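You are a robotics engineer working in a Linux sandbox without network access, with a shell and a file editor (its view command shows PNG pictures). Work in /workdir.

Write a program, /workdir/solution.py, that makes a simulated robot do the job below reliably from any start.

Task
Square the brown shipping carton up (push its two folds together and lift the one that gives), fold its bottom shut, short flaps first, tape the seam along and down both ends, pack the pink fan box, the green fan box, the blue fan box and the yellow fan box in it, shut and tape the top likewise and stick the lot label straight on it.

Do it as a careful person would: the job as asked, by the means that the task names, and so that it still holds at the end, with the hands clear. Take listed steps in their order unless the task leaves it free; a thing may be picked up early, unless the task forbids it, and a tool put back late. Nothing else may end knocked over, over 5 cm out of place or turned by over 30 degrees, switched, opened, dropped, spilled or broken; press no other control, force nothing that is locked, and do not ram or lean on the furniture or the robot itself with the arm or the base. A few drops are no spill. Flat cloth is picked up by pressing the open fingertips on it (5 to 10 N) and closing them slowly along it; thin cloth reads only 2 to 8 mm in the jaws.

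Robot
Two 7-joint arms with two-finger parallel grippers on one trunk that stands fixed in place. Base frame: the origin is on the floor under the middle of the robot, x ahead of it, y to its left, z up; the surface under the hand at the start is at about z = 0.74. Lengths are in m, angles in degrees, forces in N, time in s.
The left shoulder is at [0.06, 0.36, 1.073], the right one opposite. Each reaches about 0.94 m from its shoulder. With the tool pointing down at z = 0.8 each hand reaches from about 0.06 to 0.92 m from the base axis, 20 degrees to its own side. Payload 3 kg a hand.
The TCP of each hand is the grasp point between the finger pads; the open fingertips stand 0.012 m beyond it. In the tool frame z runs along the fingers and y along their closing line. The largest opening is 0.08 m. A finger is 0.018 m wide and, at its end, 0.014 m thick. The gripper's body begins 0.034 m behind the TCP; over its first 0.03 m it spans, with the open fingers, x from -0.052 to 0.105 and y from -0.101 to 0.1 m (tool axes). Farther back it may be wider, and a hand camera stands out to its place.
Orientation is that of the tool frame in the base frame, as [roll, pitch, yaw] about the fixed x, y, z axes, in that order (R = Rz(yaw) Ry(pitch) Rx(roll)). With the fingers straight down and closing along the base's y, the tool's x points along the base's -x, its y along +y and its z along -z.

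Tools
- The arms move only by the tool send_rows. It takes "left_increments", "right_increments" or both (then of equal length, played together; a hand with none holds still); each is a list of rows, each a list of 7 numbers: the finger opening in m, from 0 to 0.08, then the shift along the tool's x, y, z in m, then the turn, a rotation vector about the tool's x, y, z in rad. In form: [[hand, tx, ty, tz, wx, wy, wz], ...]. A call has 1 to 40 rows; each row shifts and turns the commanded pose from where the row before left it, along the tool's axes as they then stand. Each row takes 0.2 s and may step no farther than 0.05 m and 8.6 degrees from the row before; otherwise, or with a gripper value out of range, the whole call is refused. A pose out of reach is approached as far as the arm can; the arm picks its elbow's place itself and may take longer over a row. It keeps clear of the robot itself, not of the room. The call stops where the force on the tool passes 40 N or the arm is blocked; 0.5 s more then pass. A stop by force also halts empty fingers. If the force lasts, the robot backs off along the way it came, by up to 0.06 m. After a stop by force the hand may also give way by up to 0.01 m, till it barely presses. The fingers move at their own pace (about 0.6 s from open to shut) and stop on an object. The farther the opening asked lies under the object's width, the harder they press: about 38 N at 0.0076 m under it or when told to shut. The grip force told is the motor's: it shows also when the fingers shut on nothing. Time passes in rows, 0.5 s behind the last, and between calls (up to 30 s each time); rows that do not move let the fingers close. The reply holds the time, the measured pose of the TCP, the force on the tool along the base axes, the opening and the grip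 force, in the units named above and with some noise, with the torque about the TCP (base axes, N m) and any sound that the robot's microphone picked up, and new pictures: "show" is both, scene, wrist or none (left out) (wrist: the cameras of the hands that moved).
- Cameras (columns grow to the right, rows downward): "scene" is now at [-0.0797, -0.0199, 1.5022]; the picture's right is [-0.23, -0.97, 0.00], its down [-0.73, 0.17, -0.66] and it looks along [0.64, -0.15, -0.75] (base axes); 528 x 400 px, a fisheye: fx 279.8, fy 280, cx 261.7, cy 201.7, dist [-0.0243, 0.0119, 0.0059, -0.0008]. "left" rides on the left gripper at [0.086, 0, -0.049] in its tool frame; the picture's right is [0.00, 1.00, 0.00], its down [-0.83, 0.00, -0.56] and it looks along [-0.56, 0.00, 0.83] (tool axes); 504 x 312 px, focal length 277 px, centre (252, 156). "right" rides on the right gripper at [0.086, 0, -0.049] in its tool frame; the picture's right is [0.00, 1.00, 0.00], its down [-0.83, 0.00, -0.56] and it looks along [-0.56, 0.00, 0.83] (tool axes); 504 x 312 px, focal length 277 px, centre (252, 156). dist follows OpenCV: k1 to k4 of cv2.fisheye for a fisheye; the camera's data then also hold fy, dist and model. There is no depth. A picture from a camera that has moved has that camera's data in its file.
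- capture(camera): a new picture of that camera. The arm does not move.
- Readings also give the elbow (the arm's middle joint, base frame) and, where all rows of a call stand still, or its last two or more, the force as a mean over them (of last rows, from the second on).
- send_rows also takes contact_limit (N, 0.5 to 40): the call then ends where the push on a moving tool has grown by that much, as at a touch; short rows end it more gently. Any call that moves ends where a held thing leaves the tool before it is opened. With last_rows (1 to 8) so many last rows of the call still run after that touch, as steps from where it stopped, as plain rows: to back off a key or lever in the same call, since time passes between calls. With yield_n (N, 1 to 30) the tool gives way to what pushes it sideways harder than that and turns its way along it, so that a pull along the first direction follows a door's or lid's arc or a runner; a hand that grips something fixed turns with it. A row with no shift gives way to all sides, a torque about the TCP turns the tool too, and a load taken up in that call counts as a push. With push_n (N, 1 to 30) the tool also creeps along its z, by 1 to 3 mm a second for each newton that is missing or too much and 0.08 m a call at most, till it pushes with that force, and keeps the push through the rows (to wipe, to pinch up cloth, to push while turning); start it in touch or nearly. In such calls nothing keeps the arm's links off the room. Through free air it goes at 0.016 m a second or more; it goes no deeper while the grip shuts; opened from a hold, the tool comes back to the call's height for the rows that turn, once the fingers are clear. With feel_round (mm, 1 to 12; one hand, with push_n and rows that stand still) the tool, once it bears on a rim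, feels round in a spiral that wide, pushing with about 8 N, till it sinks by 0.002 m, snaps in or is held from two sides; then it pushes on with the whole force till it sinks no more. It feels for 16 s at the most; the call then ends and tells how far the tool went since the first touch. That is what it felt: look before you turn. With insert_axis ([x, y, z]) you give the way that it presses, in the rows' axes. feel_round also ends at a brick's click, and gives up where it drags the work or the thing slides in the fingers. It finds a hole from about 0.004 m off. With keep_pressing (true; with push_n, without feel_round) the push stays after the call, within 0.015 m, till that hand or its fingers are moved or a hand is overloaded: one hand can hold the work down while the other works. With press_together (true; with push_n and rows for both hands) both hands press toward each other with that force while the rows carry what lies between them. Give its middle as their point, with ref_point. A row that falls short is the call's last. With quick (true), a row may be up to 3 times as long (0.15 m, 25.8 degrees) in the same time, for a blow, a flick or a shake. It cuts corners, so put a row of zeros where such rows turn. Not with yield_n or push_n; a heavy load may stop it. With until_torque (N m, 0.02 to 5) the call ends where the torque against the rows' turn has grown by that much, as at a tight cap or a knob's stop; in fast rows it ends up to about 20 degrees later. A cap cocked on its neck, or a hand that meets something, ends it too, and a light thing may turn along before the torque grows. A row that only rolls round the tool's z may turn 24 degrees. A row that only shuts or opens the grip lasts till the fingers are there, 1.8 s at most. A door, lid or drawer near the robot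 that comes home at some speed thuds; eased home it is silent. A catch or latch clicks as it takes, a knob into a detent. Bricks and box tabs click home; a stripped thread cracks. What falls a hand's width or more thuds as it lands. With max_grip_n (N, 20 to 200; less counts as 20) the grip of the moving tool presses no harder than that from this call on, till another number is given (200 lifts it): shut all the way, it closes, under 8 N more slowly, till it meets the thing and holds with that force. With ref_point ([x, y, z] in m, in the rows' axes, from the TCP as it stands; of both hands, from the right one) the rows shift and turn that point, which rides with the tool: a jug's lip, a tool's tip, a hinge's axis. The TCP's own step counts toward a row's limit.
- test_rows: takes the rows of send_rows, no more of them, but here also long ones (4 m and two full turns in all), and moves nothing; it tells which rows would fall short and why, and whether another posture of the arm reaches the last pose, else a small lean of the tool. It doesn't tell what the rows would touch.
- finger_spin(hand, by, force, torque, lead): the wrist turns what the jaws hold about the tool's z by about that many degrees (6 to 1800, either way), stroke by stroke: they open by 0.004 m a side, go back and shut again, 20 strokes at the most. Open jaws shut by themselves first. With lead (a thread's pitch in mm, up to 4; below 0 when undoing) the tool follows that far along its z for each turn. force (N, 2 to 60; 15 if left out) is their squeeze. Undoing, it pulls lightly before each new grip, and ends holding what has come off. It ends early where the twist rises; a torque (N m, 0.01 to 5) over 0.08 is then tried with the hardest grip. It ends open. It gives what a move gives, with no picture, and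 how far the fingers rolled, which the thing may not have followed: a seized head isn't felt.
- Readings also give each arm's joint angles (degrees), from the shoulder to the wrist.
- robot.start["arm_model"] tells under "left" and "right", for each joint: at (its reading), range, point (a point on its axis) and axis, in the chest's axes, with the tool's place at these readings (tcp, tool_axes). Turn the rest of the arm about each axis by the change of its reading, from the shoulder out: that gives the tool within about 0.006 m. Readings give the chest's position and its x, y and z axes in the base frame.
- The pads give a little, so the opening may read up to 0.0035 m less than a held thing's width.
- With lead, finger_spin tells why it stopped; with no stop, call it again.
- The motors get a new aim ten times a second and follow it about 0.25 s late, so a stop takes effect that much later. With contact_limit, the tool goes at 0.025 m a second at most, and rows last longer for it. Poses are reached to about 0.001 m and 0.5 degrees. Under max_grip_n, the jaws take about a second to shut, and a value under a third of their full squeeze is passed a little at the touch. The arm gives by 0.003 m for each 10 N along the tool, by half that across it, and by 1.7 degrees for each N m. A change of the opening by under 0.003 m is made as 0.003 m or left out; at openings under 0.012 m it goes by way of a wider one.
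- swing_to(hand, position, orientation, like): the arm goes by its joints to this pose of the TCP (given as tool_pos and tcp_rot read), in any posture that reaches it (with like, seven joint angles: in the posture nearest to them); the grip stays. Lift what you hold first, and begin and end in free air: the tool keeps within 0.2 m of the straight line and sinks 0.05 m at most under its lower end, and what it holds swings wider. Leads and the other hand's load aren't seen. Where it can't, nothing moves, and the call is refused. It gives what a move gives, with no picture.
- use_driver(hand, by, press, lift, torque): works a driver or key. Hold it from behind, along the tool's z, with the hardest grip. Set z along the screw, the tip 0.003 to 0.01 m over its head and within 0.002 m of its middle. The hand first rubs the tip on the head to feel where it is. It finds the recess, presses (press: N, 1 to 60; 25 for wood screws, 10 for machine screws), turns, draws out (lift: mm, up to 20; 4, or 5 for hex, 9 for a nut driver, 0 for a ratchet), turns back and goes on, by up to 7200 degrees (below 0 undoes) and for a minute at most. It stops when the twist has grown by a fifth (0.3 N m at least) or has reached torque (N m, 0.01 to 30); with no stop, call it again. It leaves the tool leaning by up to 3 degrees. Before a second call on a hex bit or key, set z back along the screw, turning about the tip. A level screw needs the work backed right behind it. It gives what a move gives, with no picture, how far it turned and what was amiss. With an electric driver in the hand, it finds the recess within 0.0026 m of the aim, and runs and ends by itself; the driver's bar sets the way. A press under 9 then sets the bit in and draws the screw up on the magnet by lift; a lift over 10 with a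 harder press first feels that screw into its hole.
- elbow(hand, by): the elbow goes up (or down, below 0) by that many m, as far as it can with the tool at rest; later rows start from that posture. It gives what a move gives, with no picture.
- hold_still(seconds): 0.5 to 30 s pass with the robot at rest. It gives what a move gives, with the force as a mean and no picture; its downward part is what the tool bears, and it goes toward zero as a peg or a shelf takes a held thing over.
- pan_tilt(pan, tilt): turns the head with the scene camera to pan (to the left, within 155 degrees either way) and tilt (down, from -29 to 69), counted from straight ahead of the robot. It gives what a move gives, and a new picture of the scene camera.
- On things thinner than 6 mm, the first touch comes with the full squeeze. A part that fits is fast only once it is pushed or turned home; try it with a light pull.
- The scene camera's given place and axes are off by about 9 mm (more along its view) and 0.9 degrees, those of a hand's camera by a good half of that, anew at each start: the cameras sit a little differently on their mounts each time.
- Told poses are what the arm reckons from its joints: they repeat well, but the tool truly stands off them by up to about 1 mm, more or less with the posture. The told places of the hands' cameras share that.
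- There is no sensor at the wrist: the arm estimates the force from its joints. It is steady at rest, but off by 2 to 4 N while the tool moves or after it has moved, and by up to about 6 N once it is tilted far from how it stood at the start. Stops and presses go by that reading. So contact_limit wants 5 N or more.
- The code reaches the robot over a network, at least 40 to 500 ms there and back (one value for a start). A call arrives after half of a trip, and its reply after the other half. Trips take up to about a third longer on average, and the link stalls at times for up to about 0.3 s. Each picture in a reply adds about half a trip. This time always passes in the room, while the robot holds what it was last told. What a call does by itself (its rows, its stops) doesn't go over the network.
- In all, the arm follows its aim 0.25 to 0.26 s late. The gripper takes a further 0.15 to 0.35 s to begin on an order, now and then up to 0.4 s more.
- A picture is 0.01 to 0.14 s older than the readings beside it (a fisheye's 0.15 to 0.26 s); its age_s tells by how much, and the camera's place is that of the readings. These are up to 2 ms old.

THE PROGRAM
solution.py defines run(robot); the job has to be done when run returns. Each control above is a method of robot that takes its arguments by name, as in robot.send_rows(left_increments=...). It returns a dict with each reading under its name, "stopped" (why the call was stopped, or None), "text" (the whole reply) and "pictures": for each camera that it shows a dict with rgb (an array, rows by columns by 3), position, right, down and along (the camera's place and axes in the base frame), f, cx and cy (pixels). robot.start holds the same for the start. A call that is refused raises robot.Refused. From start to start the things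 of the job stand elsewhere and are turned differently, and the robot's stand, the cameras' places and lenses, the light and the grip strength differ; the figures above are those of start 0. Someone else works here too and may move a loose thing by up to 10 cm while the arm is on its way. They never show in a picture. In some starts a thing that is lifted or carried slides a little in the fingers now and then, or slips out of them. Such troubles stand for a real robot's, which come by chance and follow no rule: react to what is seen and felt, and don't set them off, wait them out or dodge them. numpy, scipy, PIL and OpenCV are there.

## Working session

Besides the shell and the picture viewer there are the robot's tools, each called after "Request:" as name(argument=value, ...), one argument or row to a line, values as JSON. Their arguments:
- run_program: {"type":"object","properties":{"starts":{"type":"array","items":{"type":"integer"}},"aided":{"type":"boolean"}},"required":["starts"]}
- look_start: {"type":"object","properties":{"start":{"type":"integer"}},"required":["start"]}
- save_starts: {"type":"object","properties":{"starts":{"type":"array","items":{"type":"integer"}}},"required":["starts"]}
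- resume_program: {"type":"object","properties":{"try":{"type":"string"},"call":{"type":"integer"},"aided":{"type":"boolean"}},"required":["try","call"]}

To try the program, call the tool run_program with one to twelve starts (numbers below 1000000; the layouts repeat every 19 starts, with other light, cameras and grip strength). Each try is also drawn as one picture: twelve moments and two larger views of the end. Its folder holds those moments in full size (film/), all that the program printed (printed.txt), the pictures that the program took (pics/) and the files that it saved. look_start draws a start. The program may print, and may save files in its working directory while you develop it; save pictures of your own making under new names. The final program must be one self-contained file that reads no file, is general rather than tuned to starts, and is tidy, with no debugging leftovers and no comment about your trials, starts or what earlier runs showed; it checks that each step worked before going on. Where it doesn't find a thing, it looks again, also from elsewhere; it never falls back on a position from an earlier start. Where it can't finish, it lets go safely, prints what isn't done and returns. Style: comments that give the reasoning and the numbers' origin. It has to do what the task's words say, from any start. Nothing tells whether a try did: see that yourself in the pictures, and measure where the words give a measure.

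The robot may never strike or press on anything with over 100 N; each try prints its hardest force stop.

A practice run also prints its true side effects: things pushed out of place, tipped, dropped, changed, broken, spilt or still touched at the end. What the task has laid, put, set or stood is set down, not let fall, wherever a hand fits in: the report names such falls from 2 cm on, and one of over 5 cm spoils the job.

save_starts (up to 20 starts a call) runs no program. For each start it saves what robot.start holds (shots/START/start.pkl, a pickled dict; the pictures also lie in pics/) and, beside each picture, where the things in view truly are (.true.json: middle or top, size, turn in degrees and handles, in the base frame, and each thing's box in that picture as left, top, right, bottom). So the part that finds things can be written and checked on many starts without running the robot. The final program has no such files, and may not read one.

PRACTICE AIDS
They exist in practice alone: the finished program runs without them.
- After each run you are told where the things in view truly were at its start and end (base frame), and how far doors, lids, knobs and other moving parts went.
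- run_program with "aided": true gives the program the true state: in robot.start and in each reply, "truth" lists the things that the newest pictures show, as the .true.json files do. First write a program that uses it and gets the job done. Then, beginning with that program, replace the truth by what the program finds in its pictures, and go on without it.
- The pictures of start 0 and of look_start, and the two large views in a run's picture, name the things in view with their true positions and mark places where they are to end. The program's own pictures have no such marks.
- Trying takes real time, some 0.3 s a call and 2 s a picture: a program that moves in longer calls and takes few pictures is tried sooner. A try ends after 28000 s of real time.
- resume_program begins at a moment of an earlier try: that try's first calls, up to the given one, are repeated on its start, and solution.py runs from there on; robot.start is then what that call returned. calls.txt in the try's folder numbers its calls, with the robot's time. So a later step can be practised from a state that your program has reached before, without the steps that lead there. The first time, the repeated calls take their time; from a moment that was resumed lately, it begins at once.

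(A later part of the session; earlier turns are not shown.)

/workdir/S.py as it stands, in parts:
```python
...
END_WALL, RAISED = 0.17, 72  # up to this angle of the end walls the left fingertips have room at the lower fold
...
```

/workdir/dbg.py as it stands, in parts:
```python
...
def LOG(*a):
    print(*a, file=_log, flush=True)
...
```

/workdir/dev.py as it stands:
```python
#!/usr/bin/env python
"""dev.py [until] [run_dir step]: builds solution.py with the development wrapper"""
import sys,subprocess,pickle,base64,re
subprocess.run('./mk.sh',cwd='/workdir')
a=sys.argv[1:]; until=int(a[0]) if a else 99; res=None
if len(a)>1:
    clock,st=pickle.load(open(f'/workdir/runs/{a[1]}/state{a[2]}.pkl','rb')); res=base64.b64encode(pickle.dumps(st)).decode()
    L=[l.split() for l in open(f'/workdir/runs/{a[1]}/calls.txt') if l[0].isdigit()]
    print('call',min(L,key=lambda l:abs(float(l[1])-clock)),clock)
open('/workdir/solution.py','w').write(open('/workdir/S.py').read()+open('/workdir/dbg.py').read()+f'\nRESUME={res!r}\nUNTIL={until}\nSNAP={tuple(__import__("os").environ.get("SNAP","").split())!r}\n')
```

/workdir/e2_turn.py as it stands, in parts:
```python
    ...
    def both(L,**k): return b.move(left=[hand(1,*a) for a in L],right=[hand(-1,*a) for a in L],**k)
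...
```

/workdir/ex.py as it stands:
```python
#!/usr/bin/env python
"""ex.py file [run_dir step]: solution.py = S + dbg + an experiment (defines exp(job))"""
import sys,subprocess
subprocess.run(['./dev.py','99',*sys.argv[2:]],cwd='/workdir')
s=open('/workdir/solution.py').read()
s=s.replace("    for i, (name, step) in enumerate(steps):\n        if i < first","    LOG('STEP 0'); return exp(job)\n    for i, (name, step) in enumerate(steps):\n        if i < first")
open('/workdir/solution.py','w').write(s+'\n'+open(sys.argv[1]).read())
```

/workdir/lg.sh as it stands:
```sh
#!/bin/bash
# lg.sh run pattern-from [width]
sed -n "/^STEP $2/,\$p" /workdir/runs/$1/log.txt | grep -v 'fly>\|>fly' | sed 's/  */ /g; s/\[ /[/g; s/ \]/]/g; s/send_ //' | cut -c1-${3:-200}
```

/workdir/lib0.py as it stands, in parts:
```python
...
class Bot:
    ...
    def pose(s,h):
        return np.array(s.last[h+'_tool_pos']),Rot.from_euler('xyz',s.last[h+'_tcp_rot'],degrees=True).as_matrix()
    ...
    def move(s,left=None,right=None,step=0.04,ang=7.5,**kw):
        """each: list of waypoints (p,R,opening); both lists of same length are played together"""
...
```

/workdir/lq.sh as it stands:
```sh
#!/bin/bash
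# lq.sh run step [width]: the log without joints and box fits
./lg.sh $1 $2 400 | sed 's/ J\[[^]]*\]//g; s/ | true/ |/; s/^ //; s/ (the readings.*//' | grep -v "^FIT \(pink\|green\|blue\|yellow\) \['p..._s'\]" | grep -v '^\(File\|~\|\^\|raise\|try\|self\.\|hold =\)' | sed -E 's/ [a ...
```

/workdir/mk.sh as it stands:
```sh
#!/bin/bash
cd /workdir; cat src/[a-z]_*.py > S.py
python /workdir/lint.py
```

```bash
cd /workdir && cat src/e_poses.py | sed -n 1,140p; cat dbg.py | head -120
```

```text
# ---------------------------------------------------------------- the hands' poses for each piece of work
# In these, `side` is +1 for the left hand or end and -1 for the right one. A finger's edge is 0.009 from its middle.

EDGE = 0.009
CLEAR_Z = 1.1  # hands swing about above the leaflet and the carton's tallest stance, both about 1.01
GUN_CLEAR_Z = 1.3  # the gun hangs 0.27 under its hand
PARK = {"left": Pose(np.array([0.40, 0.40, 1.14]), down(-50)), "right": Pose(np.array([0.36, -0.58, 1.16]), down(40))}


def gaze(target, yaw, distance, lean=0):
    """Turns the hand's camera, which looks 34 degrees off the fingers, on a point."""
    R = down(yaw, lean)
    return Pose(target - distance * leaning(heading(yaw), 34 + lean) - R @ [0.086, 0, -0.049], R, 0.08)


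def watching(side, spot, height=0.87):
    """Sees the carton, top and end wall, from beyond one end, and leaves the head its view."""
    return gaze(np.append(spot[:2], height), spot[2] + 90 + 90 * side, 0.42, 8)


def dragging(start, goal, share, height, offset=(0, 0)):
    """Both hands' shut fingers on a carton that is dragged, about a point off its middle; they are abreast half way.

    The left hand leans for more reach, and the right one turns its thin side to it.
    """
    middle = axes(shifted(start + (goal - start) * share, *offset), height)[0]
    across = 80 + (goal[2] - start[2]) * (share - 0.5)
    left, right = (middle + side * 0.09 * heading(across) for side in (1, -1))
    away = heading(bearing(left - SHOULDER["left"]))
    return {"left": tip_at(left, frame(leaning(away, 20), away), 0.0, -EDGE), "right": tip_at(right, down(across), 0.0)}


def at_fold(side, spot, along, height, lean, flank):
    """A point of the fingers' flank (x, z in the tool's frame) at a fold of the carton; the hand leans to the left."""
    middle, e, f = axes(spot, height)
    R = frame(leaning(-e, lean), side * e)
    return Pose(middle + e * along - f * 0.015 - R @ [flank[0], 0, flank[1]], R, 0.04)


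END_WALL, RAISED = 0.17, 72  # up to this angle of the end walls the left fingertips have room at the lower fold


def lower_wall(angle):
    """How far along the flat carton's e the lower wall's middle lies once the end walls stand at an angle."""
    return 0.0815 - END_WALL * (1 - cosd(min(angle, RAISED)))


def leaning_over(spot, angle, radius=0.1695):
    """The right hand on the tube's upper right edge, with the end walls at an angle; `spot` is the flat carton's.

    The fingers just touch at a radius of 0.1745 round the lower right edge; less presses the tube onto the table.
    """
    along = lower_wall(RAISED) - 0.12 - radius * cosd(angle - 4)
    return at_fold(-1, spot, along, TABLE + BOARD + radius * sind(angle - 4), 30, (0, 0))


def raising(side, spot, angle, squeeze, up=0.0):
    """The right fold goes straight up while the left hand follows the other; beyond RAISED it goes over to the left.

    From 40 degrees on the hands lean: the left one stays clear of its wall, the right one comes to rest on its edge.
    Past 81 degrees the left hand backs off, but still keeps the tube from sliding away.
    """
    lean = min(30, max(0, angle - 40))
    if side > 0:
        along = lower_wall(angle) + 0.1225 + 0.0014 * max(0, angle - 81)
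        # Leaning fingertips that rub on the table dig in, so they rise by 0.002 once the wall gives them a hold.
        height = np.interp(angle, (20, 40), (0.7415, 0.7435)) + 2 * EDGE * sind(0.8 * lean)
        pose = at_fold(1, spot, along, height, 0.8 * lean, (-EDGE, 0.012))
    elif angle <= RAISED:
        pose = at_fold(-1, spot, -0.2055, max(0.7535, 0.7475 + END_WALL * sind(angle)), lean, (-EDGE, 0))
    else:
        pose = leaning_over(spot, angle, np.interp(angle, (82, 102), (0.179, 0.1695)))  # pressed sooner, the fold jams
    return pose.moved(Z * up - side * squeeze * heading(spot[2]))


def at_end(side, point, azimuth, roll, half, tilt=6):
    """Fingertips against an end wall, `half` from the middle. Rolling from -90 to 0 turns the near side up.

    The left hand lags by 15 degrees, which lifts the far end of its body over the label feeder.
    """
    e = heading(azimuth)
    up = rot(e, roll - 15 * (side > 0)) @ Z
    tilt *= cosd(roll)
    R = frame(-side * e * cosd(tilt) - up * sind(tilt), up)
    return tip_at(point + side * e * half + up * EDGE, R, 0.02, EDGE)


class Turn(NamedTuple):
    """A quarter turn: the grip (towards the robot, up) from the carton's middle, and how far beyond the work spot it lands."""
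    before: Stance
    after: Stance
    grip: tuple
    beyond: float
    tilt: float  # the hands rise to this as they set the carton down, to keep the wrists off the table's things


TURNS = (Turn(TUBE, BOTTOM_UP, (0.02, 0.061), 0, 6), Turn(BOTTOM_UP, ON_SIDE, (0.02, 0.0235), 0.043, 6),
         Turn(ON_SIDE, UPRIGHT, (0.028, 0.058), 0, 25))
TURN_Z = 1.02  # the carton's far corner swings 0.22 under the grip
CLASPED = 0.1175  # the fingertips' distance from the middle of a carton that they hold
# Steeper hands keep the wrists higher, but from 20 degrees on the fingertips have next to no friction on a wall.
CARRYING_TILTS = (15, 25, 35, 45)


def carrying_height(stance):
    """The walls end 0.05 above the middle. A carton that is lifted may sag in the hands, one that slides does not."""
    return stance.height + (0.037 if stance == UPRIGHT else 0.025)


def landing(turn, work):
    return np.append(work[:2] + axes(work)[2][:2] * turn.beyond, work[2])


def turn_grips(turn, start, goal):
    near, up = turn.grip
    return (axes(start, turn.before.height + up)[0] - axes(start)[2] * near,
            axes(goal, turn.after.height + near + 0.0005)[0] + axes(goal)[2] * up)


# Heights of the short flaps' hinges, of the long flaps' hinges and of the shut flaps' face.
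LEVELS = {BOTTOM_UP: (0.923, 0.927, 0.929), UPRIGHT: (0.841, 0.843, 0.845)}
HINGE_ALONG, HINGE_ACROSS = 0.122, 0.087


def inside(spot, z, along, across=0.027, roll=0, opening=None):
    """Fingers down, closing along the seam. At 0.027 across, camera and body just fit between the long flaps."""
    middle, e, f = axes(spot, z)
    return Pose(middle + e * along + f * across, frame(leaning(e, roll), -f), opening)


def on_short_flap(side, spot, inward, height):
    """The back of the inner finger, 0.054 from the TCP, inside and above a short bottom flap's hinge."""
    return inside(spot, LEVELS[BOTTOM_UP][0] + height + 0.012, side * (HINGE_ALONG - inward + 0.054), opening=0.08)


def at_corner(side, spot, inward, height, across, roll, opening=0.08, far=False):
    """From beyond an end, one finger on the short top flap (the near one, or the far one's pad), one by the far flap."""
    middle, e, f = axes(spot, LEVELS[UPRIGHT][0] + height)


# ---- development only
import sys, pickle, os, base64, traceback, time
np.set_printoptions(precision=4, suppress=True, linewidth=200)
_log = None
def LOG(*a):
    print(*a, file=_log, flush=True)
_n = [0]
def _wrap(cls, name):
    def deco(f):
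        orig = getattr(cls, name); setattr(cls, name, lambda self, *a, **k: f(orig, self, *a, **k))
    return deco
def _truth(rig):
    t = rig.readings.get('truth') or []
    return {x['name']: x for x in (t['things'] if isinstance(t, dict) else t)}
_T = {}; _P = [0]
@_wrap(Rig, 'picture')
def _(orig, self, name):
    p = orig(self, name); R = self.readings
    tag = f"p{_n[0]:03d}_{name}"; _n[0] += 1
    pickle.dump(dict(name=name, data=p.data, joints={h: self.joints(h) for h in HANDS}, opening={h: self.opening(h) for h in HANDS},
                     pose={h: tuple(self.pose(h)) for h in HANDS}, truth=R.get('truth'), clock=R['clock'],
                     cams={n: (c.cast, c.error.copy()) for n, c in self.cameras.items()}), open(tag + '.pkl', 'wb'))
    _P[0] = self.pose('right'); p.tag = tag; _T.update(_truth(self))
    return p
@_wrap(Rig, 'call')
def _(orig, self, control, **k):
    try: r = orig(self, control, **k)
    except Refused as e:
        LOG('  REFUSED', control, e); raise
    if control != 'capture':
        fr = [f for f in traceback.extract_stack() if f.name not in ('_', '<lambda>', '<genexpr>', 'move', 'go', 'swing', 'call', 'grip', 'wait')][-2:]
        hs = [h for h in HANDS if h + '_increments' in k or k.get('hand') == h or control == 'hold_still']
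        LOG(f"  {r['clock']:.1f} {control[:5]} {fr[0].name}>{fr[1].name}:{fr[1].lineno}", *[f"{h[0].upper()} {np.round(r[h + '_tool_pos'], 3)} F{np.round(r[h + '_contact_force']).astype(int)} o{r[h + '_opening']:.3f} J{np.round(r[h + '_joint angles']).astype(int)}" for h in hs],
            str(r.get('heard', ''))[:90], ('G%.0f' % r[hs[0] + '_finger_force']) if hs and 'max_grip_n' in k else '', 'STOP ' + r['stopped'] if r['stopped'] else '', *[f'SHORT {key} {r[key]}' for key in r if 'out of reach' in key])
        if control == 'swing_to':
            h = k['hand']; d = np.linalg.norm(r[h + '_elbow'] - arm_points(h, k["like"])[0]); u = unlike(self.joints(h), np.array(k['like']))
            if d > 0.04 or u > 30: LOG('     ODD elbow', round(d, 2), 'unlike', round(u), 'like', np.round(k['like']).astype(int))
        if SNAP and any(w in fr[0].name + fr[1].name for w in SNAP):
            keep = dict(self.readings); c = self.robot.capture(camera='scene'); t = {x['name']: x for x in c.get('truth') or []}; self.readings = keep
            cv2.imwrite(f"s{r['clock']:06.1f}.png", c['pictures']['scene']['rgb'][:, :, ::-1]); T = t.get('brown shipping carton', {})
            LOG('     SNAP', T.get('centre'), T.get('yaw'), *[f"{''.join(w[0] for w in n[22:].split())}={x['now']:.0f}" for n, x in sorted(t.items()) if 'now' in x and n.split()[-1] == 'flap' and n.split()[3] in ('front', 'back') and x['now'] > 10 and abs(x['now'] - 90) > 0.7])
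    return r
SNAP = ()
_fit = fit
def fit(things, pictures, *a, **k):
    _fit(things, pictures, *a, **k)
    for t in things:
        name = {'card': 'brown shipping carton', 'gun': 'red tape gun', 'white': 'lot label'}.get(t.colour, t.colour + ' fan box'); T = _T.get(name, {})
        extra = ' '.join(f"{''.join(w[0] for w in n[22:].split())}={x['now']}" for n, x in sorted(_T.items()) if 'now' in x and t.colour == 'card')
        if t.colour == 'gun' and len(t.values) == 3 and t.spread[0] > 1 and T:
            P = _P[0]; c, h = (np.array(T['centre']) - P.position) @ P.R, (np.array(T['handles'][0]) - P.position) @ P.R
            a = math.degrees(math.atan2((c - h)[2], -(c - h)[0])); m = -(rot(Y, -a) @ down(0) @ c)
            extra = f'TRUEHOLD {a:.1f} {m[0]:.4f} {m[2]:.4f}'
        LOG('FIT', t.colour, [getattr(p, 'tag', '')[:6] for p in pictures][:3], t.values.round(4), f'm{t.match:.2f} n{t.evidence}', '| true', T.get('centre'), T.get('yaw'), T.get('tilt'), extra)
@_wrap(Job, 'let_go')
def _(orig, self):
    LOG('LETGO', traceback.format_exc().strip().splitlines()[-1][-200:], [f'{f.name}:{f.lineno}' for f in traceback.extract_tb(sys.exc_info()[2])][1:4]); orig(self)
def run(robot):
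    global _log
    _log = open('log.txt', 'w')
    job = Job(robot); steps = job.steps(); first = 0
    if RESUME:
        first, state, cams, aims = pickle.loads(base64.b64decode(RESUME))
        job.__dict__.update(state); job.gun_home = job.gun if job.gun_home is None else job.gun_home; job.stance = job.stance and Stance(*job.stance)
        for n, (cast, error) in cams.items(): job.rig.cameras[n].cast, job.rig.cameras[n].error = cast, error
        for h in HANDS: job.rig.aim[h] = job.rig.aim[h].opened(aims[h])
    for i, (name, step) in enumerate(steps):
        if i < first: continue
        pickle.dump((job.rig.readings['clock'], (i, {k: tuple(v) if isinstance(v, Stance) else v for k, v in job.__dict__.items() if k not in ("rig", "pictures", "put_back")}, {n: (c.cast, c.error) for n, c in job.rig.cameras.items()}, {h: job.rig.aim[h].opening for h in HANDS})), open(f'state{i}.pkl', 'wb'))
        if i >= UNTIL: break
        LOG('STEP', i, name, job.rig.readings['clock'], 'cpu', round(time.process_time()), 'carton', job.carton, 'work', job.work)
        try: job.attempt(step) if hasattr(job, 'attempt') else step()
        except Trouble as e:
            LOG('TROUBLE', e); print('TROUBLE in', i, name, ':', e)
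            return
    print('all steps done', job.rig.readings['clock'])
def TRUE_ROLLER(job, spot, tag=''):
    rig = job.rig; keep = dict(rig.readings); c = rig.robot.capture(camera='scene'); t = {x['name']: x for x in c.get('truth') or []}
    cv2.imwrite(f"s{keep['clock']:06.1f}.png", c['pictures']['scene']['rgb'][:, :, ::-1])
    if 'red tape gun' not in t: t.update({x['name']: x for x in rig.robot.capture(camera='right').get('truth') or []})
    if 'red tape gun' not in t: return LOG('   gun not seen')
    g = t['red tape gun']; m, e, f = axes(spot, LEVELS[job.stance][2]); C, H = np.array(g['centre']), np.array(g['handles'][0])
    d = C - H; a = math.degrees(math.atan2(d[2], d @ e)) - 10.66; u, v = e * cosd(a) + Z * sind(a), -e * sind(a) + Z * cosd(a)
    side = (d @ f) / 0.093; r = C + 0.1415 * u - 0.0505 * v + f * side * 0.1415 - m; T = t.get('brown shipping carton', {})
    LOG(f'     ROLLER {tag} along {r @ e:.4f} h {r[2]:.4f} across {r @ f:.4f} lean {a + 90:.1f} side {math.degrees(side):.0f}', T.get('centre'), T.get('yaw'), T.get('tilt'))
def TRUE_CARTON(job, tag=''):
    rig = job.rig; c = rig.robot.capture(camera='scene'); t = {x['name']: x for x in c.get('truth') or []}
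    cv2.imwrite(f"s{rig.readings['clock']:06.1f}.png", c['pictures']['scene']['rgb'][:, :, ::-1])
    T = t.get('brown shipping carton')
    if not T: return LOG('   not seen')
    m, e, f = axes(job.carton); d = np.array(T['centre']) - m; off = d @ f
    LOG(f"     CARTON {tag} along {d @ e:.4f} across {off - np.sign(off) * 0.0868:.4f} z {d[2]} yaw {wrap(T['yaw'] - job.carton[2], 180):.1f} tilt {T['tilt']}",
        *[f"{''.join(w[0] for w in n[22:].split())}={x['now']:.1f}" for n, x in sorted(t.items()) if 'now' in x and n.split()[-1] == 'flap' and n.split()[3] in ('front', 'back')])

def TRUE_SPOT(job):
    rig = job.rig; c = rig.robot.capture(camera='scene'); t = {x['name']: x for x in c.get('truth') or []}
    T = t['brown shipping carton']; yaw = job.carton[2] + wrap(T['yaw'] - job.carton[2], 180)
    s = np.array([*T['centre'][:2], yaw]); m, e, f = axes(s)
    sg = np.sign((np.array(T['centre'][:2]) - job.carton[:2]) @ f[:2])
    s[:2] -= f[:2] * sg * 0.0868
    return s
_ffg = find_fallen_gun
def find_fallen_gun(pictures, roll):
    T = _T.get('red tape gun', {})
    try: g = _ffg(pictures, roll)
    except Trouble: LOG('FALLEN not found', roll, T.get('centre')); raise
    LOG('FALLEN', [p.tag for p in pictures][:1], g.position.round(3), 'handle', g.carrying(np.array([-0.0915, -0.0172, 0])).round(3), 'z', g.R[:, 2].round(2), '| true', T.get('centre'), T.get('handles'), T.get('yaw'), T.get('tilt'))
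    return g
_pd = plan_shove
def plan_shove(*a):
    p, s = _pd(*a); LOG('DRAW', p.position.round(3), p.R[:, 2].round(2), s.round(2)); return p, s
_pr = plan_righting
def plan_righting(*a):
    w = _pr(*a); LOG('RIGHT', w[0].position.round(3), w[0].R[:, 2].round(2), w[0].R[:, 0].round(2)); return w
_pm = plan_making_way
def plan_making_way(*a):
    r = _pm(*a); LOG('MAKEWAY', r); return r
```

```bash
cd /workdir && ./dev.py 2 && ./lq.sh 132_start135 1 170 | grep -v "outlooks\|FIT" | grep -i "drag" | head -30
```

```text
154.8 drag:1899 L [0.665 -0.211 0.771] F[2 2 0] o0.000 R [0.64 -0.387 0.769] F[0 0 0] o0.000 
156.6 drag:1900 L [0.665 -0.211 0.765] F[0 4 8] o0.000 R [0.64 -0.387 0.765] F[-6 1 14] o0.000 
161.1 drag:1901 L [0.629 -0.183 0.765] F[6 0 5] o0.000 R [0.587 -0.356 0.766] F[6 -6 11] o0.000 
162.5 drag:1902 L [0.627 -0.182 0.785] F[2 2 -2] o0.000 R [0.582 -0.353 0.784] F[0 0 -2] o0.000 
```

Request:
run_program(
  starts=[135],
  aided=true,
)

```text
start 135: the program ran to its end; ended at 297 s after 135 calls; force stops 1, the hardest at 46 N; side effects: none; picture: runs/138_start135/film.png
truly, at the start (base frame, m): brown shipping carton middle [0.7, -0.261, 0.742], turned -89.0 degrees; pink fan box middle [0.568, -0.053, 0.759], turned 172.0 degrees; brown shipping carton inside top [0.655, -0.262, 0.828], turned -89.0 degrees; green fan box middle [0.562, 0.035, 0.759], turned -10.0 degrees; blue fan box middle [0.627, 0.206, 0.759], turned -40.0 degrees; yellow fan box middle [0.84, 0.186, 0.759], turned -49.0 degrees; lot label middle [0.775, 0.002, 0.815], turned -65.0 degrees; brown shipping carton left bottom flap middle [0.609, -0.228, 0.749], turned to 0.0 degrees (shut 90.0, open 0.0); brown shipping carton front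 bottom flap middle [0.606, -0.263, 0.742], turned to 0.0 degrees (shut 90.0, open 0.0); brown shipping carton left wall middle [0.699, -0.226, 0.749], turned to 2.0 degrees (shut 90.0, open 0.0); brown shipping carton back bottom flap middle [0.61, -0.433, 0.752], turned to 0.0 degrees (shut 90.0, open 0.0); brown shipping carton left top flap middle [0.789, -0.224, 0.749], turned to 0.0 degrees (shut 90.0, open 0.0); brown shipping carton back wall middle [0.704, -0.431, 0.752], turned to 178.0 degrees (shut 90.0, open 0.0); brown shipping carton front top flap middle [0.794, -0.259, 0.742], turned to 0.0 degrees (shut 90.0, open 0.0); label feeder middle [0.799, 0.013, 0.777], turned -65.0 degrees
truly, at the end (base frame, m): brown shipping carton middle [0.656, -0.28, 0.742], turned -94.0 degrees; pink fan box middle [0.723, 0.291, 0.759], turned -180.0 degrees; green fan box middle [0.51, 0.135, 0.759], turned -90.0 degrees; blue fan box middle [0.627, 0.206, 0.759], turned -40.0 degrees; yellow fan box middle [0.84, 0.186, 0.759], turned -49.0 degrees; lot label middle [0.775, 0.002, 0.815], turned -65.0 degrees; brown shipping carton back wall middle [0.655, -0.287, 0.915], turned to 92.3 degrees (shut 90.0, open 0.0); brown shipping carton back bottom flap middle [0.562, -0.28, 0.915], turned to 0.4 degrees (shut 90.0, open 0.0); brown shipping carton back top flap middle [0.749, -0.294, 0.915], turned to 0.1 degrees (shut 90.0, open 0.0); brown shipping carton left wall middle [0.665, -0.162, 0.829], turned to 87.7 degrees (shut 90.0, open 0.0); brown shipping carton right wall middle [0.646, -0.405, 0.829], turned to 87.7 degrees (shut 90.0, open 0.0); brown shipping carton left bottom flap middle [0.575, -0.155, 0.829], turned to 0.0 degrees (shut 90.0,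 open 0.0); brown shipping carton right top flap middle [0.736, -0.412, 0.828], turned to -0.1 degrees (shut 90.0, open 0.0); brown shipping carton right bottom flap middle [0.556, -0.398, 0.828], turned to -0.1 degrees (shut 90.0, open 0.0); brown shipping carton left top flap middle [0.755, -0.169, 0.829], turned to 0.0 degrees (shut 90.0, open 0.0); label feeder middle [0.799, 0.013, 0.777], turned -65.0 degrees
truly, parts that move: brown shipping carton left bottom flap turns from 90 (shut) to 0 (open) degrees: 0 at the start, 0 to 0 on the way, 0 at the end; brown shipping carton front bottom flap turns from 90 (shut) to 0 (open) degrees: 0 at the start, 0 to 0.1 on the way, 0.1 at the end; brown shipping carton left wall turns from 90 (shut) to 0 (open) degrees: 2 at the start, 2 to 132.9 on the way, 87.7 at the end; brown shipping carton back bottom flap turns from 90 (shut) to 0 (open) degrees: 0 at the start, 0 to 0.4 on the way, 0.4 at the end; brown shipping carton left top flap turns from 90 (shut) to 0 (open) degrees: 0 at the start, 0 to 0 on the way, 0 at the end; brown shipping carton back wall turns from 90 (shut) to 0 (open) degrees: 178 at the start, 47.1 to 178 on the way, 92.3 at the end; brown shipping carton front top flap turns from 90 (shut) to 0 (open) degrees: 0 at the start, 0 to 0.1 on the way, 0.1 at the end; brown shipping carton back top flap turns from 90 (shut) to 0 (open) degrees: 0 at the start, 0 to 0.1 on the way, 0.1 at the end
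Trying again because a move ended early (stopped in row 33 (left hand): the force on the tool passed its limit at 46 N (the readings are from after the stop); the commanded pose is now the measured one).
all steps done 295.4
```

```bash
cd /workdir && ./lq.sh 138_start135 1 200 | grep -v "outlooks" | grep -n "STOP" ; ./lq.sh 138_start135 1 220 | grep -v "outlooks" | grep -B25 -A12 "STOP" | grep -v "park\|swing"
```

```text
39:208.1 raise_fold:1987 L [0.659 -0.146 0.754] F[2 2 2] o0.040 R [0.62 -0.549 0.877] F[2 0 -1] o0.040 STOP stopped in row 33 (left hand): the force on the tool passed its limit at 46 N
95.0 glide:1669 L [0.509 0.124 1.101] F[3 1 0] o0.066 
108.0 pick_box:1836 L [0.584 -0.056 0.901] F[2 3 1] o0.066 
FIT pink ['p013_l', 'p014_s'] [0.5668 -0.0531 -7.9516] m1.00 n107 | [0.568, -0.053, 0.759] 172.0 0 
111.6 pick_box:1836 L [0.583 -0.055 0.816] F[2 3 1] o0.066 
FIT pink ['p015_l', 'p016_s'] [0.5641 -0.0527 -7.9243] m0.75 n53 | [0.568, -0.053, 0.759] 172.0 0 
115.4 pick_box:1845 L [0.581 -0.055 0.772] F[2 2 2] o0.066 
118.6 pick_box:1846 L [0.581 -0.055 0.772] F[2 3 1] o0.044 G18 
120.4 carry_box:1855 L [0.58 -0.055 0.87] F[3 1 -2] o0.044 
121.4 carry:1692 L [0.58 -0.055 0.87] F[4 2 -2] o0.044 
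125.3 carry:1696 L [0.736 0.29 0.871] F[2 1 -2] o0.044 
127.0 set_box_down:1863 L [0.736 0.29 0.831] F[2 2 0] o0.044 
130.2 set_box_down:1865 L [0.736 0.29 0.772] F[2 1 0] o0.044 
132.6 set_box_down:1866 L [0.736 0.29 0.772] F[2 2 2] o0.066 G0 
135.2 glide:1669 L [0.735 0.29 1.101] F[3 1 0] o0.066 
FIT card ['p018_s'] [0.7007 -0.3468 90.9658] m0.99 n202 | [0.7, -0.261, 0.742] -89.0 0 bw=178.0 lw=2.0 rw=2.0
154.2 drag:1925 L [0.665 -0.211 0.771] F[2 1 0] o0.000 R [0.64 -0.387 0.769] F[-1 0 0] o0.000 
156.0 drag:1926 L [0.665 -0.211 0.765] F[0 3 7] o0.000 R [0.639 -0.387 0.766] F[-6 1 13] o0.000 
160.4 drag:1927 L [0.628 -0.182 0.765] F[6 0 4] o0.000 R [0.587 -0.356 0.765] F[7 -5 10] o0.000 
161.8 drag:1928 L [0.627 -0.182 0.785] F[1 2 -1] o0.000 R [0.582 -0.353 0.783] F[1 0 0] o0.000 
164.3 glide:1669 L [0.627 -0.181 1.101] F[3 2 0] o0.000 R [0.582 -0.353 1.102] F[-1 0 1] o0.000 
FIT card ['p019_s', 'p020_l', 'p021_r'] [0.6533 -0.324 85.4704] m0.99 n930 | [0.661, -0.238, 0.742] -95.0 0 bw=178.0 lw=2.0 rw=2.0
174.1 glide:1669 L [0.649 -0.119 1.1] F[1 2 1] o0.080 R [0.631 -0.508 1.1] F[0 0 0] o0.079 
FIT card ['p023_s'] [0.6537 -0.3243 85.0104] m0.96 n301 | [0.661, -0.238, 0.742] -95.0 0 bw=178.0 lw=2.0 rw=2.0
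198.0 raise_fold:1981 L [0.656 -0.103 0.754] F[1 1 1] o0.040 R [0.62 -0.545 0.754] F[0 0 0] o0.040 
200.6 raise_fold:1984 L [0.657 -0.112 0.754] F[0 19 5] o0.040 R [0.62 -0.537 0.755] F[-2 -16 0] o0.040 
208.1 raise_fold:1987 L [0.659 -0.146 0.754] F[2 2 2] o0.040 R [0.62 -0.549 0.877] F[2 0 -1] o0.040 STOP stopped in row 33 (left hand): the force on the tool passed its limit at 46 N
LETGO .Trouble: a move ended early (stopped in row 33 (left hand): the force on the tool passed its limit at 46 N
209.7 let_go:1712 L [0.659 -0.144 0.793] F[1 2 1] o0.040 
211.2 let_go:1712 R [0.62 -0.547 0.916] F[1 0 0] o0.040 
213.8 glide:1669 L [0.643 -0.131 1.099] F[2 1 0] o0.040 
220.3 glide:1669 R [0.62 -0.547 1.1] F[0 0 -2] o0.040 
FIT card ['p024_s', 'p025_l', 'p026_r'] [0.6491 -0.3761 85.7122 86.7368 -6.2267 1.641 0.9788 -1.2395] m0.75 n489 | [0.657, -0.282, 0.742] -94.0 0 bw=177.8 lw=2.3 rw=2.0
FIT card ['p027_s'] [0.6531 -0.3637 86.2293 87.705 -6.2738 0.5283 -0.2811 0.6094] m0.89 n215 | [0.657, -0.282, 0.742] -94.0 0 bw=177.8 lw=2.3 rw=2.0
244.7 raise_fold:1981 L [0.651 -0.146 0.758] F[2 1 1] o0.040 R [0.618 -0.593 0.76] F[1 0 2] o0.040 
247.3 raise_fold:1984 L [0.652 -0.16 0.759] F[4 9 4] o0.040 R [0.618 -0.581 0.759] F[-1 -9 1] o0.040 
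256.1 raise_fold:1987 L [0.652 -0.154 0.762] F[2 10 9] o0.040 R [0.623 -0.515 0.888] F[0 -5 0] o0.040 
264.6 raise_fold:1987 L [0.653 -0.123 0.756] F[4 8 -1] o0.040 R [0.633 -0.388 0.915] F[0 -5 7] o0.040 
268.6 raise_fold:1988 L [0.662 0.005 1.007] F[2 0 0] o0.040 
```

```bash
cd /workdir && grep -n "" runs/138_start135/calls.txt | sed -n 85,105p | cut -c1-120; cat x81.py; sed -n 1,172p src/c_rig.py
```

```text
85:85 168.2 s swing_to
86:86 169.9 s swing_to
87:87 171.4 s send_rows
88:88 171.7 s capture
89:89 172.2 s capture
90:90 172.6 s capture
91:91 174.1 s send_rows
92:92 177.5 s swing_to
93:93 179.8 s swing_to
94:94 180.8 s send_rows
95:95 181.2 s capture
96:96 185.1 s swing_to
97:97 188.0 s swing_to
98:98 195.5 s send_rows
99:99 195.8 s capture
100:100 198.0 s send_rows
101:101 200.6 s send_rows
102:102 208.1 s send_rows
103:103 209.7 s send_rows
104:104 211.2 s send_rows
105:105 213.8 s send_rows
_left = [None]
@_wrap(Rig, 'call')
def _(orig, self, control, **k):
    rows = k.get('right_increments')
    if _left[0] is not None and rows:
        if len(rows) >= _left[0]:
            n = _left[0]; _left[0] = None
            k = dict(right_increments=rows[:n] + [[0.05, *r[1:]] for r in rows[n:n + 3]] + [[0.05, 0, 0, 0, 0, 0, 0]] * 2)
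            orig(self, control, **k); self.aim['right'] = self.pose('right').opened(0.05)
            raise Dropped('dropped on purpose')
        _left[0] -= len(rows)
    return orig(self, control, **k)
def exp(job):
    rig = job.rig
    for i, (name, step) in enumerate(job.steps()[:5]):
        LOG('STEP', i, name)
        try: job.attempt(step)
        except Trouble as t: LOG('TROUBLE', t); print('TROUBLE in', name); return
    pickle.dump((0, (5, {k: tuple(v) if isinstance(v, Stance) else v for k, v in job.__dict__.items() if k not in ("rig", "pictures", "put_back")})), open('state5.pkl', 'wb'))
    r = np.random.default_rng(int(abs(job.label[0]) * 1e6))
    for n in range(NDROP):
        kind = r.choice(['approach', 'approach', 'retreat', 'retreat', 'show']); LOG('DROP', n, kind, rig.readings['clock'], 'work', job.work)
        try:
            job.fetch(); job.pick_gun()
            if kind == 'show':
                _left[0] = int(r.integers(1, 8)); job.carry('right', showing(job.work)['right'], over=GUN_CLEAR_Z)
            else:
                job.measure_hold(); job.fly(left=standing_by(job.carton, job.stance))
                if kind == 'approach':
                    _left[0] = int(r.integers(1, 30)); rig.move(right=gun_approach(job.carton, job.stance, job.hold), step=0.03)
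                else:
                    turning = gun_turning(job.work, job.hold); gun = partial(rolling, shifted(job.carton, 0, 0, 180), job.stance, job.hold)
                    rig.move(right=[*turning, gun(0.19, 0.06, -80), gun(0.085, 0.1, STEEP)], step=0.03)
                    _left[0] = int(r.integers(1, 30)); rig.move(right=[gun(0.19, 0.06, -80), *turning[::-1]], step=0.02)
            _left[0] = 1; rig.grip('right', 0)
        except Trouble as t:
            _left[0] = None
            if 'purpose' in str(t): job.put_back = None
            job.let_go()
        def rec():
            job.measure()
            if job.gun_out: job.recover_gun(); job.measure()
        try: job.attempt(rec)
        except Trouble as t: LOG('TROUBLE', t); print('TROUBLE at drop', n, t); return
        LOG('BACK', job.gun_out, job.gun, job.gun_home, job.carton)
    print('all drops done')
NDROP = 7


# ---------------------------------------------------------------- moving the robot

class Pose(NamedTuple):
    """A hand's place, orientation and opening; an opening of None stays as it is."""
    position: np.ndarray
    R: np.ndarray
    opening: float = None

    def moved(self, shift):
        return self._replace(position=self.position + shift)

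    def raised(self, z):
        return self.moved(Z * (z - self.position[2]))

    def opened(self, opening):
        return self._replace(opening=opening)

    def carrying(self, points):
        """Points of the pose's own frame in the base frame."""
        return points @ self.R.T + self.position


def tip_at(point, R, opening, x=0.0, y=0.0):
    """The pose that puts a point (x, y) of the plane of the fingertips at `point`."""
    return Pose(point - R @ [x, y, 0.012], R, opening)


def increment(start, goal):
    """The row that leads from one pose to another."""
    spin = Rotation.from_matrix(start.R.T @ goal.R).as_rotvec()
    opening = start.opening if goal.opening is None else goal.opening
    return [float(value) for value in (opening, *((goal.position - start.position) @ start.R), *spin)]


def between(start, goal, share):
    opening, *row = increment(start, goal)
    shift, spin = np.reshape(row, (2, 3)) * share
    return Pose(start.position + start.R @ shift, start.R @ cv2.Rodrigues(spin)[0], opening)


# Among the things a hand sinks by no more than this a row: with the stop's delay, a blow then stays under 85 N.
SINK = 0.011


class Touched(Trouble):
    """The arm, or a hand with a contact limit, has met something."""


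class Dropped(Trouble):
    """What a hand held has left it."""


class FellShort(Trouble):
    """An arm has come to the end of its reach or of a joint."""


class Refused(Trouble):
    """The robot has not taken a call."""


class Rig:
    """The robot's calls, in terms of poses in the base frame."""

    def __init__(self, robot):
        self.robot, self.readings = robot, dict(robot.start)
        self.aim = {hand: self.pose(hand) for hand in HANDS}
        self.cameras = {name: Camera(name) for name in ("scene", *HANDS)}

    def call(self, control, **arguments):
        try:
            reply = getattr(self.robot, control)(**arguments)
        except self.robot.Refused as refusal:
            raise Refused(f"the robot refused a call ({refusal})") from None
        self.readings.update(reply, heard=reply.get("heard") or "")
        return reply

    def pose(self, hand):
        R = Rotation.from_euler("xyz", self.readings[hand + "_tcp_rot"], degrees=True).as_matrix()
        return Pose(np.array(self.readings[hand + "_tool_pos"]), R, min(0.08, max(0.0, self.opening(hand))))

    def opening(self, hand):
        return self.readings[hand + "_opening"]

    def joints(self, hand):
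        return np.array(self.readings[hand + "_joint angles"])

    def force(self, hand):
        return np.array(self.readings[hand + "_contact_force"])

    def wait(self, seconds):
        self.call("hold_still", seconds=seconds)

    def move(self, left=None, right=None, step=0.04, turn=7.5, loose=False, **options):
        """Straight moves through poses, both hands' in step, by at most `step` m and `turn` degrees a row.

        Any stop is trouble, except with `loose` that something has left the jaws.
        """
        paths = {hand: [path] if isinstance(path, Pose) else list(path)
                 for hand, path in zip(HANDS, (left, right)) if path is not None}
        poses = {hand: [self.aim[hand]] for hand in paths}
        for i in range(max(map(len, paths.values()))):
            legs = {hand: (poses[hand][-1], path[min(i, len(path) - 1)]) for hand, path in paths.items()}
            sizes = [np.linalg.norm(np.reshape(increment(*leg)[1:], (2, 3)), axis=1) for leg in legs.values()]
            sinking = [start.position[2] - goal.position[2] for start, goal in legs.values() if goal.position[2] < 1.05]
            count = max(1, math.ceil(max(*np.max(sizes, 0) / [step, math.radians(turn)], max(sinking, default=0) / SINK) - 1e-6))
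            for hand, leg in legs.items():
                poses[hand] += [between(*leg, (k + 1) / count) for k in range(count)]
        while len(poses[hand]) > 1:
            rows = {hand + "_increments": [increment(*pair) for pair in zip(way, way[1:41])] for hand, way in poses.items()}
            reply = self.call("send_rows", **rows, **options)
            stop = reply["stopped"] or next((key for key in reply if "out of reach" in key), None)
            row = re.search(r"row (\d+)", stop or "")
            poses = {hand: way[min(int(row[1]) if row else 40, len(way) - 1):] for hand, way in poses.items()}
            for hand, way in poses.items():
                self.aim[hand] = self.pose(hand).opened(way[0].opening) if stop else way[0]
            if stop and loose and "left the tool" in stop:
                return self.move(**poses, step=step, turn=turn, loose=loose, **options)
            if stop:
                kinds = {"as much as was asked": Touched, "blocked": Touched, "left the tool": Dropped, "out of reach": FellShort}
                raise next((kinds[words] for words in kinds if words in stop), Trouble)(f"a move ended early ({stop})")

    def grip(self, hand, opening, force=200):
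        """Opens or shuts the fingers, with at most this force, and gives the opening they come to."""
        self.move(**{hand: [self.aim[hand].opened(opening)] * 6}, max_grip_n=force, loose=True)
        return self.opening(hand)

    def swing(self, hand, pose, like):
        """Goes through free air to a pose, in the posture most like some joint angles, and tells if it got there.

        Where the way to that posture is barred the robot takes any other one, so the elbow's place is checked.
        """
        def go(position, R, joints):
            if abs(joints[1]) < 8:  # over an upright upper arm, a turned third joint would later lean the elbow sideways
                joints = np.array([joints[0] + joints[2], joints[1] * cosd(joints[2]), 0, *joints[3:]])
            angles = Rotation.from_matrix(R).as_euler("xyz", degrees=True)
            try:
                reply = self.call("swing_to", hand=hand, position=position.tolist(), orientation=angles.tolist(), like=joints.tolist())
            except Refused:
                return False
            self.aim[hand] = self.pose(hand).opened(self.aim[hand].opening)
            if reply["stopped"]:
                raise Trouble(f"the {hand} arm was stopped: {reply['stopped']}")
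            return np.linalg.norm(reply[hand + "_elbow"] - arm_points(hand, joints)[0]) < 0.12

        like = min((joints for joints, _ in postures(hand, pose.position, pose.R)), key=partial(unlike, like), default=like)
        if go(pose.position, pose.R, like):
            return True
        # A wide change of the wrist strays too far from the straight line, so it is made in stages: with a stop half way,
        # fingers down, or with the sixth joint at 23 degrees, where the TCP lies on the axis that the wrist then turns about.
        ends, half_way = np.array([self.pose(hand).position, pose.position]), (like + self.joints(hand)) / 2
        middle = np.append(ends.mean(0)[:2], ends[:, 2].max() + 0.03)
        stops = [(middle, down(yaw), joints) for yaw in range(0, 360, 15) for joints, _ in postures(hand, middle, down(yaw))[:1]]
        if any(go(*stop) and go(pose.position, pose.R, like) for stop in sorted(stops, key=lambda stop: unlike(stop[2], half_way))[:3]):
            return True
        for wrist in (self.joints(hand), (like + self.joints(hand)) / 2, like):
            joints = np.append(self.joints(hand)[:4], (wrist[4], 23, wrist[6]))
            *_, tcp, frames = arm_points(hand, joints)
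            if tcp[2] > max(ends[:, 2].min() - 0.03, 1.06):
                go(tcp, frames[6], joints)
        return go(pose.position, pose.R, like)

    def lift_elbow(self, hand):
        """Rows let the elbow drift sideways, where the other arm needs the room; this sets it upright again."""
        with contextlib.suppress(Refused):
            self.call("elbow", hand=hand, by=0.3)

    def picture(self, name):
        data = self.call("capture", camera=name)["pictures"][name]
        robot = [arm_spheres(hand, self.joints(hand)) for hand in HANDS] + [hand_spheres(*self.pose(hand)) for hand in HANDS]
        return Picture(self.cameras[name], data, np.concatenate(robot))
```

```bash
cd /workdir && cat > x82.py <<'E'
def exp(job):
    rig = job.rig; flat = np.array([0.6533, -0.324, 85.4704])
    rig.aim = {h: p[0] for h, p in both(raising, (flat, 0, 0.009)).items()}
    way = np.array(((0, 0.009), (4, 0.009), (10, 0.009), (15, 0.006), (25, 0.004), (40, 0.003), (50, 0.002), (60, 0.002), (RAISED, 0.002)))
    for a in (4, 10, 15, 20, 25, 30, 35, 40, 43, 46, 50, 55, 60):
        rig.move(**both(raising, (flat, a, np.interp(a, *way.T))), step=0.004)
        LOG('  a', a, 'aim', rig.aim['left'].position, rig.pose('left').position)
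        c = rig.robot.capture(camera='left'); t = {x['name']: x for x in c.get('truth') or []}
        cv2.imwrite(f"s{a:02d}.png", c['pictures']['left']['rgb'][:, :, ::-1])
        LOG('   ', [(n[22:], x.get('centre'), x.get('now'), x.get('tilt')) for n, x in t.items() if n.endswith('wall') or n.endswith('carton')])
E
./ex.py x82.py 138_start135 1
```

```text
call ['34', '56.1', 's', 'send_rows'] 56.1
```

Request:
resume_program(
  try="138_start135",
  call=101,
  aided=true,
)

```text
start 135: the program ran to its end; ended at 226 s after 26 calls; force stops 0; side effects: pk carton back is still touched; pk carton left is still touched; picture: runs/139_start135/film.png
truly, at the start (base frame, m): brown shipping carton middle [0.7, -0.261, 0.742], turned -89.0 degrees; pink fan box middle [0.568, -0.053, 0.759], turned 172.0 degrees; brown shipping carton inside top [0.655, -0.262, 0.828], turned -89.0 degrees; green fan box middle [0.562, 0.035, 0.759], turned -10.0 degrees; blue fan box middle [0.627, 0.206, 0.759], turned -40.0 degrees; yellow fan box middle [0.84, 0.186, 0.759], turned -49.0 degrees; lot label middle [0.775, 0.002, 0.815], turned -65.0 degrees; brown shipping carton left bottom flap middle [0.609, -0.228, 0.749], turned to 0.0 degrees (shut 90.0, open 0.0); brown shipping carton front bottom flap middle [0.606, -0.263, 0.742], turned to 0.0 degrees (shut 90.0, open 0.0); brown shipping carton left wall middle [0.699, -0.226, 0.749], turned to 2.0 degrees (shut 90.0, open 0.0); brown shipping carton back bottom flap middle [0.61, -0.433, 0.752], turned to 0.0 degrees (shut 90.0, open 0.0); brown shipping carton left top flap middle [0.789, -0.224, 0.749], turned to 0.0 degrees (shut 90.0, open 0.0); brown shipping carton back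 wall middle [0.704, -0.431, 0.752], turned to 178.0 degrees (shut 90.0, open 0.0); brown shipping carton front top flap middle [0.794, -0.259, 0.742], turned to 0.0 degrees (shut 90.0, open 0.0); label feeder middle [0.799, 0.013, 0.777], turned -65.0 degrees
truly, at the end (base frame, m): brown shipping carton middle [0.655, -0.322, 0.744], turned -95.0 degrees; green fan box middle [0.51, 0.135, 0.759], turned -90.0 degrees; brown shipping carton left wall middle [0.661, -0.247, 0.822], turned to 58.7 degrees (shut 90.0, open 0.0); brown shipping carton right wall middle [0.641, -0.489, 0.814], turned to 58.7 degrees (shut 90.0, open 0.0); brown shipping carton left bottom flap middle [0.571, -0.24, 0.822], turned to 0.0 degrees (shut 90.0, open 0.0); brown shipping carton right bottom flap middle [0.552, -0.482, 0.814], turned to 0.0 degrees (shut 90.0, open 0.0); brown shipping carton back wall middle [0.647, -0.414, 0.892], turned to 121.3 degrees (shut 90.0, open 0.0); brown shipping carton left top flap middle [0.75, -0.254, 0.822], turned to 0.0 degrees (shut 90.0, open 0.0); brown shipping carton right top flap middle [0.731, -0.496, 0.814], turned to -0.0 degrees (shut 90.0, open 0.0); brown shipping carton back bottom flap middle [0.554, -0.406, 0.891], turned to 0.3 degrees (shut 90.0, open 0.0); brown shipping carton front bottom flap middle [0.561, -0.315, 0.745], turned to 0.1 degrees (shut 90.0, open 0.0); brown shipping carton back top flap middle [0.741, -0.421, 0.892], turned to 0.0 degrees (shut 90.0, open 0.0); brown shipping carton front top flap middle [0.748, -0.33, 0.744], turned to 0.0 degrees (shut 90.0, open 0.0); red tape gun middle [0.689, -0.671, 0.769], turned 18.0 degrees; leaflet middle [0.987, -0.402, 0.873], turned -90.0 degrees
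truly, parts that move: brown shipping carton left bottom flap turns from 90 (shut) to 0 (open) degrees: 0 at the start, 0 to 0 on the way, 0 at the end; brown shipping carton front bottom flap turns from 90 (shut) to 0 (open) degrees: 0 at the start, 0 to 0.1 on the way, 0.1 at the end; brown shipping carton left wall turns from 90 (shut) to 0 (open) degrees: 2 at the start, 2 to 58.7 on the way, 58.7 at the end; brown shipping carton back bottom flap turns from 90 (shut) to 0 (open) degrees: 0 at the start, 0 to 0.4 on the way, 0.3 at the end; brown shipping carton left top flap turns from 90 (shut) to 0 (open) degrees: 0 at the start, 0 to 0 on the way, 0 at the end; brown shipping carton back wall turns from 90 (shut) to 0 (open) degrees: 178 at the start, 121.3 to 178 on the way, 121.3 at the end; brown shipping carton front top flap turns from 90 (shut) to 0 (open) degrees: 0 at the start, 0 to 0 on the way, 0 at the end; brown shipping carton back top flap turns from 90 (shut) to 0 (open) degrees: 0 at the start, 0 to 0 on the way, 0 at the end
```

```bash
cd /workdir && sed 's/ J\[[^]]*\]//g' runs/139_start135/log.txt | cut -c1-260
```

```text
STEP 0
  201.8 send_ run>exp:2682 L [ 0.658 -0.112  0.753] F[ 2 20  3] o0.040 R [ 0.62  -0.536  0.76 ] F[ -2 -17  -1] o0.040   
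  a 4 aim [ 0.6544 -0.1199  0.7535] [ 0.6577 -0.1122  0.7534]
    [('', [0.662, -0.241, 0.744], None, 1), ('left wall', [0.665, -0.206, 0.75], 2.1, None), ('back wall', [0.648, -0.41, 0.756], 177.9, None)]
  204.1 send_ run>exp:2682 L [ 0.658 -0.113  0.754] F[ 2 21  5] o0.040 R [ 0.62  -0.536  0.778] F[ -1 -18   1] o0.040   
  a 10 aim [ 0.6543 -0.122   0.7535] [ 0.6578 -0.1129  0.7536]
    [('', [0.661, -0.241, 0.747], None, 3), ('left wall', [0.664, -0.206, 0.753], 2.4, None), ('back wall', [0.647, -0.41, 0.766], 177.6, None)]
  206.2 send_ run>exp:2682 L [ 0.657 -0.116  0.753] F[ 2 18  3] o0.040 R [ 0.621 -0.536  0.793] F[ -2 -13   0] o0.040   
  a 15 aim [ 0.6542 -0.1222  0.7535] [ 0.6574 -0.1156  0.7534]
    [('', [0.661, -0.245, 0.742], None, 0), ('left wall', [0.664, -0.208, 0.764], 12.7, None), ('back wall', [0.648, -0.41, 0.783], 167.3, None)]
  208.2 send_ run>exp:2682 L [ 0.657 -0.12   0.753] F[ 4 15  3] o0.040 R [ 0.62  -0.537  0.807] F[  1 -11  -1] o0.040   
  a 20 aim [ 0.654  -0.1257  0.7535] [ 0.6569 -0.1199  0.7533]
    [('', [0.661, -0.249, 0.742], None, 0), ('left wall', [0.664, -0.21, 0.771], 17.6, None), ('back wall', [0.647, -0.411, 0.797], 162.4, None)]
  210.3 send_ run>exp:2682 L [ 0.656 -0.125  0.753] F[ 2 14  3] o0.040 R [ 0.621 -0.538  0.821] F[-1 -9  1] o0.040   
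  a 25 aim [ 0.6536 -0.1303  0.754 ] [ 0.6563 -0.1252  0.7534]
    [('', [0.66, -0.255, 0.742], None, 0), ('left wall', [0.664, -0.212, 0.778], 22.5, None), ('back wall', [0.648, -0.411, 0.811], 157.5, None)]
  212.3 send_ run>exp:2682 L [ 0.655 -0.131  0.754] F[ 2 15  2] o0.040 R [ 0.622 -0.538  0.834] F[ -1 -10   2] o0.040   
  a 30 aim [ 0.6531 -0.1368  0.7545] [ 0.6549 -0.1314  0.7535]
    [('', [0.66, -0.261, 0.742], None, 0), ('left wall', [0.664, -0.216, 0.785], 27.6, None), ('back wall', [0.648, -0.411, 0.824], 152.4, None)]
  214.4 send_ run>exp:2682 L [ 0.654 -0.139  0.753] F[ 3 15 -1] o0.040 R [ 0.621 -0.538  0.848] F[ -1 -10   3] o0.040   
  a 35 aim [ 0.6525 -0.1445  0.755 ] [ 0.6545 -0.139   0.7534]
    [('', [0.659, -0.269, 0.742], None, 0), ('left wall', [0.663, -0.22, 0.791], 32.7, None), ('back wall', [0.648, -0.411, 0.837], 147.3, None)]
  216.2 send_ run>exp:2682 L [ 0.654 -0.148  0.754] F[ 4 14  0] o0.040 R [ 0.621 -0.538  0.86 ] F[ 0 -8  4] o0.040   
  a 40 aim [ 0.6518 -0.1531  0.7555] [ 0.6541 -0.1478  0.7536]
    [('', [0.659, -0.278, 0.742], None, 0), ('left wall', [0.663, -0.224, 0.797], 37.8, None), ('back wall', [0.648, -0.412, 0.85], 142.2, None)]
  217.9 send_ run>exp:2682 L [ 0.653 -0.153  0.754] F[ 3 14 -1] o0.040 R [ 0.621 -0.538  0.867] F[-2 -9  5] o0.040   
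  a 43 aim [ 0.6514 -0.1582  0.7559] [ 0.6527 -0.1532  0.7536]
    [('', [0.658, -0.284, 0.742], None, 0), ('left wall', [0.662, -0.227, 0.801], 40.9, None), ('back wall', [0.648, -0.412, 0.857], 139.1, None)]
  219.6 send_ run>exp:2682 L [ 0.653 -0.159  0.754] F[ 2 14  0] o0.040 R [ 0.621 -0.538  0.874] F[ -2 -10   4] o0.040   
  a 46 aim [ 0.651  -0.1636  0.7562] [ 0.653  -0.1591  0.754 ]
    [('', [0.658, -0.29, 0.743], None, 0), ('left wall', [0.663, -0.23, 0.805], 44.1, None), ('back wall', [0.648, -0.412, 0.864], 135.9, None)]
  221.5 send_ run>exp:2682 L [ 0.652 -0.167  0.755] F[ 4 12 -1] o0.040 R [ 0.621 -0.538  0.882] F[-1 -7  6] o0.040   
  a 50 aim [ 0.6503 -0.1714  0.7566] [ 0.6515 -0.167   0.7546]
    [('', [0.657, -0.298, 0.743], None, 1), ('left wall', [0.662, -0.235, 0.81], 48.1, None), ('back wall', [0.648, -0.413, 0.872], 131.9, None)]
  223.3 send_ run>exp:2682 L [ 0.651 -0.178  0.755] F[ 2 11  0] o0.040 R [ 0.621 -0.537  0.892] F[ 0 -6  5] o0.040   
  a 55 aim [ 0.6495 -0.1824  0.7571] [ 0.6511 -0.1778  0.7552]
    [('', [0.656, -0.31, 0.744], None, 1), ('left wall', [0.661, -0.24, 0.816], 53.4, None), ('back wall', [0.648, -0.413, 0.882], 126.6, None)]
  225.2 send_ run>exp:2682 L [ 0.65  -0.19   0.755] F[ 1 12 -1] o0.040 R [ 0.621 -0.537  0.901] F[-2 -6  5] o0.040   
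  a 60 aim [ 0.6485 -0.1943  0.7575] [ 0.6502 -0.1901  0.7554]
    [('', [0.655, -0.322, 0.744], None, 1), ('left wall', [0.661, -0.247, 0.822], 58.7, None), ('back wall', [0.647, -0.414, 0.892], 121.3, None)]
```

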